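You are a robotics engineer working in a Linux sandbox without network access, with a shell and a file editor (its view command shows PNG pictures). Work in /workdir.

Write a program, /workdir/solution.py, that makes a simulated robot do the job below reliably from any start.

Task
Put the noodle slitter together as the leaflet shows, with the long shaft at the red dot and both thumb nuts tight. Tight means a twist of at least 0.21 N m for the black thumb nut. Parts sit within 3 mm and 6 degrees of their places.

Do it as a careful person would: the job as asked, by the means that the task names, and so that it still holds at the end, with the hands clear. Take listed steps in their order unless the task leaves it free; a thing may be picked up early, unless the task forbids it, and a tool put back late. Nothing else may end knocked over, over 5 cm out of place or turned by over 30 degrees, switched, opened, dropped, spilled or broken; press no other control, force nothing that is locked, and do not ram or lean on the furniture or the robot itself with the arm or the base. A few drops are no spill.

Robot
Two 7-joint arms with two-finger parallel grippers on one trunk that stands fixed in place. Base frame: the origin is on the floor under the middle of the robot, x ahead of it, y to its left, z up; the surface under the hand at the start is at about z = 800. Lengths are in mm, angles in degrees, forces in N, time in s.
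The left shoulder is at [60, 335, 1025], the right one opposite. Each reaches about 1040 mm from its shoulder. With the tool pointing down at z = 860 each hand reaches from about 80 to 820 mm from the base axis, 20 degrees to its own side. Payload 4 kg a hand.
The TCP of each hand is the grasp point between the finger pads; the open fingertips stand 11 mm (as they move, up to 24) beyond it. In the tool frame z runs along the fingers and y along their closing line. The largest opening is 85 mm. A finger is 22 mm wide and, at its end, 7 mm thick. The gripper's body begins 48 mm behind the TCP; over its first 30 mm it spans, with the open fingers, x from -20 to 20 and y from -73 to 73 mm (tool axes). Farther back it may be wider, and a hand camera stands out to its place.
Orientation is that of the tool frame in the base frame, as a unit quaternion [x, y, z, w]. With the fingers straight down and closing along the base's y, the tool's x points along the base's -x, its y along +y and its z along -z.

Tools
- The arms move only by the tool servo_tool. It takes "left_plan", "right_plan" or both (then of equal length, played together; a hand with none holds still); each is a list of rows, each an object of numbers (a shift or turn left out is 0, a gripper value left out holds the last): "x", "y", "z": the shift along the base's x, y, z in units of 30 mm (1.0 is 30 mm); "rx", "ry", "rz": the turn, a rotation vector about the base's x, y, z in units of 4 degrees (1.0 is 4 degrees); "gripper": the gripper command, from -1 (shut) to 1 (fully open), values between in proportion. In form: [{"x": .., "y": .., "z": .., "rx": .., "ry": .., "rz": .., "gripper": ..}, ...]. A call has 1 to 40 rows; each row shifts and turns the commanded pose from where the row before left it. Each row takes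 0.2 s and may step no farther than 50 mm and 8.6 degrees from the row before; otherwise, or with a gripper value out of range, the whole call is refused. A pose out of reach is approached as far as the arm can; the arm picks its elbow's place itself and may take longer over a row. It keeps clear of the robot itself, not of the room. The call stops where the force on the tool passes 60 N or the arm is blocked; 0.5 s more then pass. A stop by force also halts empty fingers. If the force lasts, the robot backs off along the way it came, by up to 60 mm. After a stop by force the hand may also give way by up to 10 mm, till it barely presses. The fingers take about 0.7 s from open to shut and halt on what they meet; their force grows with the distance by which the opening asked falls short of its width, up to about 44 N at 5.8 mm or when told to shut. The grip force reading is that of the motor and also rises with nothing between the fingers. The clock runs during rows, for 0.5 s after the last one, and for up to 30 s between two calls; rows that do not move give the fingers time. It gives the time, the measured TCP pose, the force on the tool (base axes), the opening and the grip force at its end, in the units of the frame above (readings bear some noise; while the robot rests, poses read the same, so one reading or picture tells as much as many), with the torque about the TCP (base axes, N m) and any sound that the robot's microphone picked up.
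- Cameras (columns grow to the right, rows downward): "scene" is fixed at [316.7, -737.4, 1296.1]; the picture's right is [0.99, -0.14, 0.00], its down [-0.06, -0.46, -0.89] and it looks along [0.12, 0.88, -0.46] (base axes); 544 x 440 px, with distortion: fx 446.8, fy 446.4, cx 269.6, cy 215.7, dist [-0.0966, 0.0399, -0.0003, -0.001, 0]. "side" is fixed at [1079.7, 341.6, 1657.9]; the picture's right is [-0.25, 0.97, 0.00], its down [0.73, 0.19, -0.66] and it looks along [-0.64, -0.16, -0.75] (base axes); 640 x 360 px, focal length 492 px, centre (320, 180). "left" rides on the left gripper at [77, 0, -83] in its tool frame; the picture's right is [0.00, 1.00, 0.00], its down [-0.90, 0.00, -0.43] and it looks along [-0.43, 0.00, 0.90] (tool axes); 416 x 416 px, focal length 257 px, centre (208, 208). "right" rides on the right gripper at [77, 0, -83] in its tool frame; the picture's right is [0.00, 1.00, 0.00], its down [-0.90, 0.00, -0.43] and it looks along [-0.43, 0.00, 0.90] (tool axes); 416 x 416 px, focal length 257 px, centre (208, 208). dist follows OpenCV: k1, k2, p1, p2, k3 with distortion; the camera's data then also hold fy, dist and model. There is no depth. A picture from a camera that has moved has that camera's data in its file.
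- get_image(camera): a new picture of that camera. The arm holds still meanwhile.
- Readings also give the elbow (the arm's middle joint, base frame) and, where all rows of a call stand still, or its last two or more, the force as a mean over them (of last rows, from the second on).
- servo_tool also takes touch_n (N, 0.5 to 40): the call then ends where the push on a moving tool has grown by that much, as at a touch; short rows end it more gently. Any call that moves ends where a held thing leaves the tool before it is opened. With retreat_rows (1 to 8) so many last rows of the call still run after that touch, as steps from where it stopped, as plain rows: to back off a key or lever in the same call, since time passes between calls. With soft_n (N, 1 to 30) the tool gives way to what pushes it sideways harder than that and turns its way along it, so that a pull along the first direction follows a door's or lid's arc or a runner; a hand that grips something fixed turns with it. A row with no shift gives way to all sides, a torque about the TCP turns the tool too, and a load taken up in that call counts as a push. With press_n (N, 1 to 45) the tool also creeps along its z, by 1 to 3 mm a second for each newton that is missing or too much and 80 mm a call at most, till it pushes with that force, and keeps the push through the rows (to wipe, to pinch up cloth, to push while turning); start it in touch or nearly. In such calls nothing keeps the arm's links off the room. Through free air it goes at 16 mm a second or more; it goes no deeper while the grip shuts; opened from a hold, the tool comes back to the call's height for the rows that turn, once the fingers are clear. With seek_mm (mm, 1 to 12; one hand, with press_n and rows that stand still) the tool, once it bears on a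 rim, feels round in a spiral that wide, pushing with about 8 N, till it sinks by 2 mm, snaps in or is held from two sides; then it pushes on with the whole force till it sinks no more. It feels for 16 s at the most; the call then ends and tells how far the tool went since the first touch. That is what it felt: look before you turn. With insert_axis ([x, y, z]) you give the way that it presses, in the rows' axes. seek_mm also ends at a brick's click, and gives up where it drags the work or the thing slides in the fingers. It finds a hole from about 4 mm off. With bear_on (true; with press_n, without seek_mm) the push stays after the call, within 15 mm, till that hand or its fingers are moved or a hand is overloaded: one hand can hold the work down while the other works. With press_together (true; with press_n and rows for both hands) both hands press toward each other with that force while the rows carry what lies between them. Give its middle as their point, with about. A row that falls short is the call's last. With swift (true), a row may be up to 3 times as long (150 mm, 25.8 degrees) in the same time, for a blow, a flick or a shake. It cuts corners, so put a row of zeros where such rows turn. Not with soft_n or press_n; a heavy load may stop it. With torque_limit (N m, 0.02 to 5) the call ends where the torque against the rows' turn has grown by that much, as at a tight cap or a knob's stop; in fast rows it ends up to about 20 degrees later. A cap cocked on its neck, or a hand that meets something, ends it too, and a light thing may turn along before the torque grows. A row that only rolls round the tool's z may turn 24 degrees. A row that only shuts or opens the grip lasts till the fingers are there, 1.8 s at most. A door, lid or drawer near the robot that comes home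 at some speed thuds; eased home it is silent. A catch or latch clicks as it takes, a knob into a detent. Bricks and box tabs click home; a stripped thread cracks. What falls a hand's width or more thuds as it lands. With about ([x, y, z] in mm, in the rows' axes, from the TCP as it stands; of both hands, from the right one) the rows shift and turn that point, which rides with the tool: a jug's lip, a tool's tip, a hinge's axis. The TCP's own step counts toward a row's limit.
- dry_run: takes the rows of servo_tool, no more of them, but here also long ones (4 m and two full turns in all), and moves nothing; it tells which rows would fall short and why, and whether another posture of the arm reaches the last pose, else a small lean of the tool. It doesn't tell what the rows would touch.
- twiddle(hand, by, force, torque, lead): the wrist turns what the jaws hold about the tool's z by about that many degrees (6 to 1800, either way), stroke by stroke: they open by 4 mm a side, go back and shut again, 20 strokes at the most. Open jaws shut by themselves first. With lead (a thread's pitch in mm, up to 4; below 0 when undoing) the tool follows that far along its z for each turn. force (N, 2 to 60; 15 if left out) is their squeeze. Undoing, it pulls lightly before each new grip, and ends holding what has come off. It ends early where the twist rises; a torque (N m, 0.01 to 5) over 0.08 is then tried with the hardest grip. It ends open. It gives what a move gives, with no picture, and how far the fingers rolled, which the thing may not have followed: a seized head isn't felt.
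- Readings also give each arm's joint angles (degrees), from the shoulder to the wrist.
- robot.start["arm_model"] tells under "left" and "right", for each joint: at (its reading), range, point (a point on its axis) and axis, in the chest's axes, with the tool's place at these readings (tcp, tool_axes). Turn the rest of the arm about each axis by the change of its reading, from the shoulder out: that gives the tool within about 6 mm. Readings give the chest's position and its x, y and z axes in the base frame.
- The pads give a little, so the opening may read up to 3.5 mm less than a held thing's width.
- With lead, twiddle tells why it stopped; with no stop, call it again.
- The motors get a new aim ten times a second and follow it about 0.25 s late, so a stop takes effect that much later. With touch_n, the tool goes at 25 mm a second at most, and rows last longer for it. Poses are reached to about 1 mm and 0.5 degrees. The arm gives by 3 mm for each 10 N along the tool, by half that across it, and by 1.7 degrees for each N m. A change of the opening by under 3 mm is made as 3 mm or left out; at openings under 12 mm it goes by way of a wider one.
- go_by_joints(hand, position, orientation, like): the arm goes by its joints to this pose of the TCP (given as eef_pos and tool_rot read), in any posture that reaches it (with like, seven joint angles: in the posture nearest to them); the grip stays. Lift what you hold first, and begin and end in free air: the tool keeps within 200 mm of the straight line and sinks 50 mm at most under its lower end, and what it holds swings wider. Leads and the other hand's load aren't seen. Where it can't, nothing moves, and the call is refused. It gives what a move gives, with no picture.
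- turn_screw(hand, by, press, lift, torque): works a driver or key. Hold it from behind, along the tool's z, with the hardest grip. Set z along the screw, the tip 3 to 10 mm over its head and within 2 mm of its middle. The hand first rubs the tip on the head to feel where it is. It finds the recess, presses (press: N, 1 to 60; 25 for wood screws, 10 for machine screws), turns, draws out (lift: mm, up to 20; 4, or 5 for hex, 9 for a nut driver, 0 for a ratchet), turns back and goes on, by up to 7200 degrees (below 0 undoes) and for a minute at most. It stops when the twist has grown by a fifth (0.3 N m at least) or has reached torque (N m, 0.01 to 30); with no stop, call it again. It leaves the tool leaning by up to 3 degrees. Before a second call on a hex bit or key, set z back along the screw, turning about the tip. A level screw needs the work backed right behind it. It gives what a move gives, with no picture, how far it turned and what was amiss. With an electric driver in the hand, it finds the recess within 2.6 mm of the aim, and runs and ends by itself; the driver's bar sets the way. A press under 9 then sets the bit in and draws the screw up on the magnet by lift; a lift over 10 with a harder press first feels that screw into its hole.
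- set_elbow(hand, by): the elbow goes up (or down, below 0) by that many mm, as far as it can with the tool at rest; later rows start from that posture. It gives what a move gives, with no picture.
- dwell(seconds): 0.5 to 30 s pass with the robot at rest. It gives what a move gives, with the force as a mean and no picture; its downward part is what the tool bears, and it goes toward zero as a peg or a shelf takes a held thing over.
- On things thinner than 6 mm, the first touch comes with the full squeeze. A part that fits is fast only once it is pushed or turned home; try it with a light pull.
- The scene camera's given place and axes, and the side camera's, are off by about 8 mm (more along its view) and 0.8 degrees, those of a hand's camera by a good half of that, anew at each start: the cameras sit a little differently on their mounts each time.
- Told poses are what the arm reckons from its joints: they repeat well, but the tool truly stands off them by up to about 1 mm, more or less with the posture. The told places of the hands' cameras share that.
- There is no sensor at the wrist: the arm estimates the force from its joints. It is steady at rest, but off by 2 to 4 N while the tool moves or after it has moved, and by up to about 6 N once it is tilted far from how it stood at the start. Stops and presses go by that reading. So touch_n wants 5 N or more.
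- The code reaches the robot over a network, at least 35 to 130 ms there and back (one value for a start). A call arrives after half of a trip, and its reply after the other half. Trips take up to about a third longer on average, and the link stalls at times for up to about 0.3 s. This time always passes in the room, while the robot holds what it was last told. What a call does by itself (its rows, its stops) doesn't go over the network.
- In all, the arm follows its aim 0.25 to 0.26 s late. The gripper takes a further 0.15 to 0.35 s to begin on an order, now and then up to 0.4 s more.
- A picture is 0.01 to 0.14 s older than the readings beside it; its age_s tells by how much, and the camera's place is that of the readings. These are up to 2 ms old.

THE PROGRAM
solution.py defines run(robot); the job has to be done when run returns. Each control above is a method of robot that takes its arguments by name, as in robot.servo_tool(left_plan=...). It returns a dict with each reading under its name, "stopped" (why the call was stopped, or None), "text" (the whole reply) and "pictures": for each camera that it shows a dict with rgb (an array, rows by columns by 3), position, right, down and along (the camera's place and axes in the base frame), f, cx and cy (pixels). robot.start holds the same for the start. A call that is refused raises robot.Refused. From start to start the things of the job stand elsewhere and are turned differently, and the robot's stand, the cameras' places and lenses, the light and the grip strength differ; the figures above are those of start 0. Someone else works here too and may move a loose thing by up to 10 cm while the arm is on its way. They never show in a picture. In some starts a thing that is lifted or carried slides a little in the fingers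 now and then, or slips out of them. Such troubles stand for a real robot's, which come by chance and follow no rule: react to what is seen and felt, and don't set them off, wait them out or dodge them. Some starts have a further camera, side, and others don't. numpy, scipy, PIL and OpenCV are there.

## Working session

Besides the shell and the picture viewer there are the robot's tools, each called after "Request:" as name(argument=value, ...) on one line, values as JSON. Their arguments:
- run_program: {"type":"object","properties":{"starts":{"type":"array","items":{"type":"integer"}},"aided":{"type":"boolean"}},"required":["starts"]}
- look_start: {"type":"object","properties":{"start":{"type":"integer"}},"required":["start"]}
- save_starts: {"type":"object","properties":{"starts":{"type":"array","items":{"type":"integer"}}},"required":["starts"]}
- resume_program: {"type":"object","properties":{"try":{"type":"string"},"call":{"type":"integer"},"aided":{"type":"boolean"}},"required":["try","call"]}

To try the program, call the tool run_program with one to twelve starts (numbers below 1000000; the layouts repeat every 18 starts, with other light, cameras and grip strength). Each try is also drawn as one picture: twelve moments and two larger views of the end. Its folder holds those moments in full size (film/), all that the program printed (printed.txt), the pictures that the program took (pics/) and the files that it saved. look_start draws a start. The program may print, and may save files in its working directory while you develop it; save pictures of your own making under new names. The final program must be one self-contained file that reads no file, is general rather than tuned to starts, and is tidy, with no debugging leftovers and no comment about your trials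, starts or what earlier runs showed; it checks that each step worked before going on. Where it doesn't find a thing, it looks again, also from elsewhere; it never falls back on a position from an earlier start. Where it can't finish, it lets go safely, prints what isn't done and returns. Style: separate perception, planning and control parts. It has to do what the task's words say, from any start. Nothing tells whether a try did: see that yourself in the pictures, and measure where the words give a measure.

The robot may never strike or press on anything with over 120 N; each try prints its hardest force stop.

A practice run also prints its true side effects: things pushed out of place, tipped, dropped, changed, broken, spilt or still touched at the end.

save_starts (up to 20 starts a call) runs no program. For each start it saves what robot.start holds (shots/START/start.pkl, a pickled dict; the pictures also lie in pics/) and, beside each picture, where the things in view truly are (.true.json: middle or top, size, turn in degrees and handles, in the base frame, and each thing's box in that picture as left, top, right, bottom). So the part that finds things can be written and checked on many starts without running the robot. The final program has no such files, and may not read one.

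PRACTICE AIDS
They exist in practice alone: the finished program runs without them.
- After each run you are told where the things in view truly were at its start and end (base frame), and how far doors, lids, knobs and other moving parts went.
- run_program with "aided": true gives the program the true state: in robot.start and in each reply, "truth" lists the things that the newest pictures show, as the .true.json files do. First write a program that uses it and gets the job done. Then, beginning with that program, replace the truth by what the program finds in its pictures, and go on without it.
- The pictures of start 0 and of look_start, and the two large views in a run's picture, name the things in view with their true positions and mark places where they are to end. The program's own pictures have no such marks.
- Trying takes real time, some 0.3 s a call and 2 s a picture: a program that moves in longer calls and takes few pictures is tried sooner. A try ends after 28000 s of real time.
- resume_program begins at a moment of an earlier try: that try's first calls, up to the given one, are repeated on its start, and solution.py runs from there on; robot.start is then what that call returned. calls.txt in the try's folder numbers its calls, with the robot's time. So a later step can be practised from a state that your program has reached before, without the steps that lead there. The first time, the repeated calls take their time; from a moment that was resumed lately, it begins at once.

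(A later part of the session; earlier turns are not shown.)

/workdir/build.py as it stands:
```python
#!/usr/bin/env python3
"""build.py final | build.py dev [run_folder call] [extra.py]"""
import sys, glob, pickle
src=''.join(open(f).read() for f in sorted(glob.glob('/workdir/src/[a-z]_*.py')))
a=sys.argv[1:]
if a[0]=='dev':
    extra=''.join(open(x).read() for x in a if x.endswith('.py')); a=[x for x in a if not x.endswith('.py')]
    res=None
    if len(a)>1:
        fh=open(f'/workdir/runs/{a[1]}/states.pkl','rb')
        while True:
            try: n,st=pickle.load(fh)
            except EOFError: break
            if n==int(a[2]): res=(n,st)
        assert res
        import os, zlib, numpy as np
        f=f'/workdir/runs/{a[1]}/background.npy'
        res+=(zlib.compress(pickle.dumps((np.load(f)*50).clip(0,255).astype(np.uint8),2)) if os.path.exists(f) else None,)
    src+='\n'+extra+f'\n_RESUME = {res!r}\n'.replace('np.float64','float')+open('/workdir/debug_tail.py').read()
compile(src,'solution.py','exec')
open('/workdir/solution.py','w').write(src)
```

```bash
cd /workdir; python3 build.py dev; rm -rf old/src_022; cp -r src old/src_022
```

```text
(no output)
```

Request:
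run_program(starts=[51,52,53,54,55,56,57,58], aided=true)

```text
start 51: the program ran to its end; ended at 1710 s after 723 calls; force stops 0; side effects: none; picture: runs/023_start51/film.png
truly, at the start (base frame, mm): slitter frame middle [616.0, 56.0, 865.0], turned -1.0 degrees; short shaft middle [636.0, 368.0, 861.0], turned -93.0 degrees; long shaft middle [633.0, 318.0, 871.0], turned -93.0 degrees; steel slitting ring middle [414.0, 165.0, 806.0], turned -77.0 degrees; blue spacer middle [665.0, -55.0, 806.0], turned -41.0 degrees; steel slitting ring middle [589.0, 496.0, 806.0], turned -22.0 degrees; blue spacer middle [361.0, 18.0, 806.0], turned 20.0 degrees; steel slitting ring middle [373.0, 418.0, 806.0], turned -167.0 degrees; blue spacer middle [559.0, -381.0, 806.0], turned -52.0 degrees; steel slitting ring middle [518.0, 178.0, 806.0], turned -81.0 degrees; blue spacer middle [476.0, 31.0, 806.0], turned 120.0 degrees; steel slitting ring middle [442.0, 305.0, 806.0], turned 89.0 degrees; blue spacer middle [472.0, -168.0, 806.0], turned -116.0 degrees; red gear middle [562.0, -280.0, 806.0], turned -145.0 degrees; red gear middle [492.0, -48.0, 806.0], turned 129.0 degrees; bearing plate middle [697.0, -206.0, 805.0], turned -108.0 degrees
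truly, at the end (base frame, mm): slitter frame middle [616.0, 56.0, 865.0], turned -1.0 degrees; short shaft middle [596.0, 56.0, 869.0], turned -167.0 degrees; long shaft middle [636.0, 55.0, 879.0], turned -94.0 degrees; steel slitting ring middle [636.0, 55.0, 844.0], turned -42.0 degrees; blue spacer middle [596.0, 56.0, 869.0], turned 77.0 degrees; steel slitting ring middle [596.0, 56.0, 881.0], turned -39.0 degrees; blue spacer middle [596.0, 56.0, 844.0], turned 66.0 degrees; steel slitting ring middle [636.0, 55.0, 869.0], turned 176.0 degrees; blue spacer middle [636.0, 55.0, 881.0], turned 23.0 degrees; steel slitting ring middle [596.0, 56.0, 832.0], turned -47.0 degrees; blue spacer middle [636.0, 55.0, 832.0], turned -92.0 degrees; steel slitting ring middle [596.0, 56.0, 856.0], turned 135.0 degrees; blue spacer middle [636.0, 55.0, 857.0], turned -76.0 degrees; red gear middle [636.0, 56.0, 893.0], turned -91.0 degrees; red gear middle [597.0, 56.0, 893.0], turned 168.0 degrees; bearing plate middle [616.0, 56.0, 907.0], turned 179.0 degrees
#516 Trouble with the nut: the left arm does not get there
#556 Trouble with the nut: the left arm does not get there
#598 Trouble with the nut: the left arm does not get there
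#638 Trouble with the nut: the left arm does not get there
#680 Trouble with the nut: the left arm does not get there
#720 Trouble with the nut: the left arm does not get there
#720 Stopped: the nut could not be fitted
#723 Not fitted: nut, nut, crank
END calls 723 t 1709.7 pecks [] untwists 9

start 52: the program ran to its end; ended at 1184 s after 449 calls; force stops 0; side effects: none; picture: runs/023_start52/film.png
truly, at the start (base frame, mm): slitter frame middle [452.0, 132.0, 865.0], turned -92.0 degrees; short shaft middle [595.0, 480.0, 861.0], turned -89.0 degrees; long shaft middle [595.0, 430.0, 871.0], turned -89.0 degrees; steel slitting ring middle [346.0, -7.0, 806.0], turned 100.0 degrees; blue spacer middle [405.0, -176.0, 806.0], turned -71.0 degrees; steel slitting ring middle [261.0, 432.0, 806.0], turned 105.0 degrees; blue spacer middle [337.0, -271.0, 806.0], turned -37.0 degrees; steel slitting ring middle [452.0, 403.0, 806.0], turned 42.0 degrees; blue spacer middle [273.0, -147.0, 806.0], turned -152.0 degrees; steel slitting ring middle [702.0, 490.0, 806.0], turned -43.0 degrees; blue spacer middle [370.0, -341.0, 806.0], turned -55.0 degrees; steel slitting ring middle [341.0, 356.0, 806.0], turned 106.0 degrees; blue spacer middle [334.0, 165.0, 806.0], turned 83.0 degrees; red gear middle [555.0, 236.0, 806.0], turned 98.0 degrees; red gear middle [374.0, -92.0, 806.0], turned -99.0 degrees; bearing plate middle [564.0, -33.0, 805.0], turned 99.0 degrees
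truly, at the end (base frame, mm): slitter frame middle [452.0, 132.0, 865.0], turned -92.0 degrees; short shaft middle [453.0, 152.0, 869.0], turned 102.0 degrees; long shaft middle [451.0, 112.0, 879.0], turned 178.0 degrees; steel slitting ring middle [453.0, 151.0, 832.0], turned 50.0 degrees; blue spacer middle [453.0, 151.0, 844.0], turned -106.0 degrees; steel slitting ring middle [451.0, 112.0, 869.0], turned -18.0 degrees; blue spacer middle [453.0, 152.0, 869.0], turned -70.0 degrees; steel slitting ring middle [453.0, 151.0, 856.0], turned -66.0 degrees; blue spacer middle [451.0, 112.0, 857.0], turned 174.0 degrees; steel slitting ring middle [453.0, 152.0, 881.0], turned 133.0 degrees; blue spacer middle [451.0, 112.0, 881.0], turned -73.0 degrees; steel slitting ring middle [451.0, 112.0, 844.0], turned 9.0 degrees; blue spacer middle [451.0, 112.0, 832.0], turned 43.0 degrees; red gear middle [453.0, 152.0, 893.0], turned -13.0 degrees; red gear middle [451.0, 112.0, 893.0], turned -117.0 degrees; bearing plate middle [452.0, 132.0, 907.0], turned 88.0 degrees
#449 The slitter is assembled.
END calls 449 t 1183.7 pecks [18, 18, 18, 19] untwists None

start 53: the program ran to its end; ended at 1853 s after 714 calls; force stops 0; side effects: none; picture: runs/023_start53/film.png
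truly, at the start (base frame, mm): slitter frame middle [522.0, 175.0, 865.0], turned -89.0 degrees; short shaft middle [614.0, 449.0, 861.0], turned -87.0 degrees; long shaft middle [617.0, 399.0, 871.0], turned -87.0 degrees; steel slitting ring middle [524.0, 345.0, 806.0], turned -113.0 degrees; blue spacer middle [656.0, -239.0, 806.0], turned -140.0 degrees; steel slitting ring middle [680.0, 570.0, 806.0], turned -161.0 degrees; blue spacer middle [476.0, 8.0, 806.0], turned -99.0 degrees; steel slitting ring middle [488.0, 535.0, 806.0], turned 22.0 degrees; blue spacer middle [676.0, -23.0, 806.0], turned 43.0 degrees; steel slitting ring middle [596.0, -37.0, 806.0], turned 104.0 degrees; blue spacer middle [421.0, 172.0, 806.0], turned 16.0 degrees; steel slitting ring middle [654.0, 112.0, 806.0], turned 110.0 degrees; blue spacer middle [404.0, -141.0, 806.0], turned -98.0 degrees; red gear middle [493.0, -62.0, 806.0], turned 27.0 degrees; red gear middle [735.0, -140.0, 806.0], turned 165.0 degrees; bearing plate middle [553.0, -165.0, 805.0], turned -170.0 degrees
truly, at the end (base frame, mm): slitter frame middle [518.0, 173.0, 865.0], turned -86.0 degrees; short shaft middle [516.0, 193.0, 869.0], turned 112.0 degrees; long shaft middle [519.0, 153.0, 879.0], turned -178.0 degrees; steel slitting ring middle [520.0, 153.0, 844.0], turned 132.0 degrees; blue spacer middle [520.0, 153.0, 881.0], turned 178.0 degrees; steel slitting ring middle [520.0, 153.0, 869.0], turned 98.0 degrees; blue spacer middle [516.0, 193.0, 844.0], turned -139.0 degrees; steel slitting ring middle [516.0, 193.0, 856.0], turned -97.0 degrees; blue spacer middle [516.0, 193.0, 869.0], turned 0.0 degrees; steel slitting ring middle [516.0, 193.0, 881.0], turned 77.0 degrees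; blue spacer middle [520.0, 153.0, 832.0], turned 155.0 degrees; steel slitting ring middle [517.0, 193.0, 832.0], turned 39.0 degrees; blue spacer middle [520.0, 153.0, 857.0], turned -128.0 degrees; red gear middle [516.0, 193.0, 893.0], turned -6.0 degrees; red gear middle [519.0, 153.0, 893.0], turned 139.0 degrees; bearing plate middle [518.0, 173.0, 907.0], turned 94.0 degrees
#98 Trouble with the spacer: the spacer slipped out of the fingers
#226 Trouble with the ring: the ring is not where it was
#398 Trouble with the gear: the gear does not sit well in the fingers
#574 Trouble with the crank: the left arm was stopped: stopped in row 3 (left hand): the arm was blocked; the comma
#578 Trouble with the crank: the crank does not sit well in the fingers
#626 Trouble with the crank: the frame is not where it was
#629 Trouble with the crank: the frame is not where it was
#714 The slitter is assembled.
END calls 714 t 1852.5 pecks ['s12'] untwists 3

start 54: the program ran to its end; ended at 1245 s after 465 calls; force stops 0; side effects: none; picture: runs/023_start54/film.png
truly, at the start (base frame, mm): slitter frame middle [541.0, 164.0, 865.0], turned -45.0 degrees; short shaft middle [581.0, 546.0, 861.0], turned -71.0 degrees; long shaft middle [598.0, 499.0, 871.0], turned -71.0 degrees; steel slitting ring middle [489.0, 529.0, 806.0], turned 142.0 degrees; blue spacer middle [709.0, -89.0, 806.0], turned 47.0 degrees; steel slitting ring middle [368.0, 583.0, 806.0], turned 44.0 degrees; blue spacer middle [391.0, 139.0, 806.0], turned 16.0 degrees; steel slitting ring middle [313.0, 341.0, 806.0], turned -176.0 degrees; blue spacer middle [522.0, -183.0, 806.0], turned -134.0 degrees; steel slitting ring middle [394.0, 57.0, 806.0], turned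 100.0 degrees; blue spacer middle [339.0, -235.0, 806.0], turned 144.0 degrees; steel slitting ring middle [560.0, 628.0, 806.0], turned 157.0 degrees; blue spacer middle [317.0, 178.0, 806.0], turned 18.0 degrees; red gear middle [362.0, -84.0, 806.0], turned -10.0 degrees; red gear middle [406.0, -276.0, 806.0], turned -110.0 degrees; bearing plate middle [542.0, -46.0, 805.0], turned 92.0 degrees
truly, at the end (base frame, mm): slitter frame middle [541.0, 164.0, 865.0], turned -45.0 degrees; short shaft middle [527.0, 178.0, 869.0], turned 156.0 degrees; long shaft middle [555.0, 149.0, 879.0], turned -135.0 degrees; steel slitting ring middle [527.0, 178.0, 856.0], turned 67.0 degrees; blue spacer middle [555.0, 149.0, 881.0], turned 76.0 degrees; steel slitting ring middle [555.0, 150.0, 869.0], turned -47.0 degrees; blue spacer middle [555.0, 149.0, 832.0], turned -8.0 degrees; steel slitting ring middle [555.0, 149.0, 844.0], turned 140.0 degrees; blue spacer middle [555.0, 149.0, 857.0], turned -103.0 degrees; steel slitting ring middle [527.0, 178.0, 832.0], turned 99.0 degrees; blue spacer middle [527.0, 178.0, 869.0], turned 157.0 degrees; steel slitting ring middle [527.0, 178.0, 881.0], turned 36.0 degrees; blue spacer middle [527.0, 178.0, 844.0], turned 19.0 degrees; red gear middle [527.0, 178.0, 893.0], turned 11.0 degrees; red gear middle [555.0, 149.0, 893.0], turned -90.0 degrees; bearing plate middle [541.0, 164.0, 907.0], turned 135.0 degrees
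#465 The slitter is assembled.
END calls 465 t 1245.1 pecks [] untwists None

start 55: the program ran to its end; ended at 1323 s after 479 calls; force stops 0; side effects: none; picture: runs/023_start55/film.png
truly, at the start (base frame, mm): slitter frame middle [563.0, 165.0, 865.0], turned 3.0 degrees; short shaft middle [611.0, 428.0, 861.0], turned -93.0 degrees; long shaft middle [608.0, 378.0, 871.0], turned -93.0 degrees; steel slitting ring middle [335.0, 209.0, 806.0], turned -110.0 degrees; blue spacer middle [383.0, 132.0, 806.0], turned 65.0 degrees; steel slitting ring middle [455.0, 389.0, 806.0], turned -10.0 degrees; blue spacer middle [624.0, -187.0, 806.0], turned 114.0 degrees; steel slitting ring middle [365.0, 314.0, 806.0], turned -127.0 degrees; blue spacer middle [361.0, -159.0, 806.0], turned -132.0 degrees; steel slitting ring middle [522.0, 497.0, 806.0], turned -9.0 degrees; blue spacer middle [437.0, -255.0, 806.0], turned -37.0 degrees; steel slitting ring middle [441.0, 564.0, 806.0], turned -135.0 degrees; blue spacer middle [451.0, -3.0, 806.0], turned 8.0 degrees; red gear middle [588.0, -89.0, 806.0], turned 14.0 degrees; red gear middle [409.0, -372.0, 806.0], turned 147.0 degrees; bearing plate middle [614.0, -318.0, 805.0], turned 83.0 degrees
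truly, at the end (base frame, mm): slitter frame middle [563.0, 165.0, 865.0], turned 3.0 degrees; short shaft middle [543.0, 164.0, 869.0], turned -165.0 degrees; long shaft middle [583.0, 165.0, 879.0], turned -87.0 degrees; steel slitting ring middle [544.0, 164.0, 832.0], turned -74.0 degrees; blue spacer middle [583.0, 166.0, 832.0], turned 142.0 degrees; steel slitting ring middle [544.0, 164.0, 856.0], turned -23.0 degrees; blue spacer middle [544.0, 164.0, 869.0], turned 116.0 degrees; steel slitting ring middle [583.0, 166.0, 844.0], turned -125.0 degrees; blue spacer middle [583.0, 166.0, 857.0], turned -73.0 degrees; steel slitting ring middle [583.0, 166.0, 869.0], turned -20.0 degrees; blue spacer middle [583.0, 166.0, 881.0], turned 26.0 degrees; steel slitting ring middle [544.0, 164.0, 881.0], turned -162.0 degrees; blue spacer middle [544.0, 164.0, 844.0], turned 55.0 degrees; red gear middle [543.0, 164.0, 893.0], turned 59.0 degrees; red gear middle [583.0, 166.0, 893.0], turned -65.0 degrees; bearing plate middle [563.0, 165.0, 907.0], turned -177.0 degrees
#479 The slitter is assembled.
END calls 479 t 1322.8 pecks [] untwists None

start 56: the program ran to its end; ended at 1246 s after 458 calls; force stops 0; side effects: none; picture: runs/023_start56/film.png
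truly, at the start (base frame, mm): slitter frame middle [431.0, 238.0, 865.0], turned -67.0 degrees; short shaft middle [563.0, 588.0, 861.0], turned -77.0 degrees; long shaft middle [573.0, 539.0, 871.0], turned -77.0 degrees; steel slitting ring middle [243.0, 433.0, 806.0], turned 151.0 degrees; blue spacer middle [616.0, 170.0, 806.0], turned -21.0 degrees; steel slitting ring middle [364.0, 582.0, 806.0], turned 84.0 degrees; blue spacer middle [453.0, 87.0, 806.0], turned -90.0 degrees; steel slitting ring middle [295.0, 592.0, 806.0], turned -85.0 degrees; blue spacer middle [271.0, 180.0, 806.0], turned 45.0 degrees; steel slitting ring middle [363.0, 670.0, 806.0], turned -12.0 degrees; blue spacer middle [283.0, -51.0, 806.0], turned 112.0 degrees; steel slitting ring middle [346.0, 442.0, 806.0], turned -69.0 degrees; blue spacer middle [376.0, 69.0, 806.0], turned 71.0 degrees; red gear middle [548.0, 37.0, 806.0], turned 147.0 degrees; red gear middle [269.0, 111.0, 806.0], turned 54.0 degrees; bearing plate middle [443.0, -68.0, 805.0], turned 76.0 degrees
truly, at the end (base frame, mm): slitter frame middle [431.0, 238.0, 865.0], turned -67.0 degrees; short shaft middle [423.0, 256.0, 869.0], turned 124.0 degrees; long shaft middle [439.0, 219.0, 879.0], turned -156.0 degrees; steel slitting ring middle [439.0, 220.0, 844.0], turned 54.0 degrees; blue spacer middle [424.0, 256.0, 869.0], turned -31.0 degrees; steel slitting ring middle [424.0, 256.0, 856.0], turned -16.0 degrees; blue spacer middle [439.0, 220.0, 832.0], turned -66.0 degrees; steel slitting ring middle [440.0, 219.0, 869.0], turned 161.0 degrees; blue spacer middle [424.0, 256.0, 844.0], turned 21.0 degrees; steel slitting ring middle [424.0, 256.0, 881.0], turned -123.0 degrees; blue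 spacer middle [439.0, 219.0, 881.0], turned 101.0 degrees; steel slitting ring middle [424.0, 256.0, 832.0], turned -146.0 degrees; blue spacer middle [440.0, 220.0, 857.0], turned 47.0 degrees; red gear middle [439.0, 219.0, 893.0], turned 135.0 degrees; red gear middle [424.0, 256.0, 893.0], turned 36.0 degrees; bearing plate middle [432.0, 238.0, 907.0], turned 114.0 degrees
#264 Trouble with the ring: the ring stands 11 mm too high
#458 The slitter is assembled.
END calls 458 t 1245.6 pecks ['s11'] untwists None

start 57: the program ran to its end; ended at 1225 s after 438 calls; force stops 0; side effects: none; picture: runs/023_start57/film.png
truly, at the start (base frame, mm): slitter frame middle [429.0, 92.0, 865.0], turned 78.0 degrees; short shaft middle [484.0, 576.0, 861.0], turned -86.0 degrees; long shaft middle [488.0, 526.0, 871.0], turned -86.0 degrees; steel slitting ring middle [606.0, 327.0, 806.0], turned -63.0 degrees; blue spacer middle [442.0, -120.0, 806.0], turned -53.0 degrees; steel slitting ring middle [399.0, 525.0, 806.0], turned -124.0 degrees; blue spacer middle [265.0, 7.0, 806.0], turned -66.0 degrees; steel slitting ring middle [244.0, 605.0, 806.0], turned 10.0 degrees; blue spacer middle [320.0, 115.0, 806.0], turned 104.0 degrees; steel slitting ring middle [387.0, 380.0, 806.0], turned 149.0 degrees; blue spacer middle [438.0, 268.0, 806.0], turned 68.0 degrees; steel slitting ring middle [578.0, 403.0, 806.0], turned -11.0 degrees; blue spacer middle [478.0, -198.0, 806.0], turned -169.0 degrees; red gear middle [582.0, 100.0, 806.0], turned 96.0 degrees; red gear middle [370.0, -160.0, 806.0], turned -48.0 degrees; bearing plate middle [580.0, -44.0, 805.0], turned -92.0 degrees
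truly, at the end (base frame, mm): slitter frame middle [429.0, 92.0, 865.0], turned 78.0 degrees; short shaft middle [425.0, 72.0, 869.0], turned 96.0 degrees; long shaft middle [434.0, 111.0, 879.0], turned 168.0 degrees; steel slitting ring middle [433.0, 111.0, 844.0], turned 43.0 degrees; blue spacer middle [425.0, 72.0, 869.0], turned -110.0 degrees; steel slitting ring middle [433.0, 111.0, 869.0], turned 103.0 degrees; blue spacer middle [433.0, 111.0, 857.0], turned -110.0 degrees; steel slitting ring middle [425.0, 72.0, 881.0], turned -151.0 degrees; blue spacer middle [434.0, 112.0, 832.0], turned 64.0 degrees; steel slitting ring middle [425.0, 72.0, 832.0], turned 75.0 degrees; blue spacer middle [425.0, 72.0, 844.0], turned -21.0 degrees; steel slitting ring middle [425.0, 72.0, 856.0], turned -126.0 degrees; blue spacer middle [433.0, 111.0, 881.0], turned 138.0 degrees; red gear middle [425.0, 72.0, 893.0], turned 66.0 degrees; red gear middle [434.0, 111.0, 893.0], turned -102.0 degrees; bearing plate middle [429.0, 92.0, 907.0], turned -102.0 degrees
#438 The slitter is assembled.
END calls 438 t 1224.9 pecks [] untwists None

start 58: the program ran to its end; ended at 1314 s after 527 calls; force stops 0; side effects: none; picture: runs/023_start58/film.png
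truly, at the start (base frame, mm): slitter frame middle [503.0, 239.0, 865.0], turned 8.0 degrees; short shaft middle [557.0, 500.0, 861.0], turned -83.0 degrees; long shaft middle [563.0, 451.0, 871.0], turned -83.0 degrees; steel slitting ring middle [295.0, 584.0, 806.0], turned 178.0 degrees; blue spacer middle [268.0, 79.0, 806.0], turned -147.0 degrees; steel slitting ring middle [385.0, 535.0, 806.0], turned -107.0 degrees; blue spacer middle [408.0, 41.0, 806.0], turned 42.0 degrees; steel slitting ring middle [447.0, 399.0, 806.0], turned 148.0 degrees; blue spacer middle [602.0, 44.0, 806.0], turned -88.0 degrees; steel slitting ring middle [355.0, 374.0, 806.0], turned 68.0 degrees; blue spacer middle [471.0, -210.0, 806.0], turned -171.0 degrees; steel slitting ring middle [656.0, 560.0, 806.0], turned -33.0 degrees; blue spacer middle [310.0, -171.0, 806.0], turned -42.0 degrees; red gear middle [404.0, -28.0, 806.0], turned -143.0 degrees; red gear middle [425.0, 124.0, 806.0], turned 29.0 degrees; bearing plate middle [571.0, -50.0, 805.0], turned 176.0 degrees
truly, at the end (base frame, mm): slitter frame middle [503.0, 239.0, 865.0], turned 8.0 degrees; short shaft middle [483.0, 237.0, 869.0], turned -150.0 degrees; long shaft middle [522.0, 242.0, 879.0], turned -82.0 degrees; steel slitting ring middle [483.0, 237.0, 881.0], turned 142.0 degrees; blue spacer middle [522.0, 242.0, 857.0], turned -102.0 degrees; steel slitting ring middle [483.0, 237.0, 856.0], turned -129.0 degrees; blue spacer middle [522.0, 242.0, 832.0], turned 117.0 degrees; steel slitting ring middle [483.0, 236.0, 832.0], turned 147.0 degrees; blue spacer middle [483.0, 236.0, 844.0], turned -39.0 degrees; steel slitting ring middle [523.0, 242.0, 844.0], turned 56.0 degrees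; blue spacer middle [483.0, 237.0, 869.0], turned -103.0 degrees; steel slitting ring middle [522.0, 242.0, 869.0], turned -35.0 degrees; blue spacer middle [523.0, 242.0, 881.0], turned 25.0 degrees; red gear middle [523.0, 242.0, 893.0], turned -104.0 degrees; red gear middle [483.0, 237.0, 893.0], turned 85.0 degrees; bearing plate middle [502.0, 240.0, 907.0], turned -172.0 degrees
#177 Trouble with the ring: the fingers missed the ring
#527 The slitter is assembled.
END calls 527 t 1313.8 pecks [17, 17, 17, 17, 18, 18, 18, 18, 19] untwists 2
```

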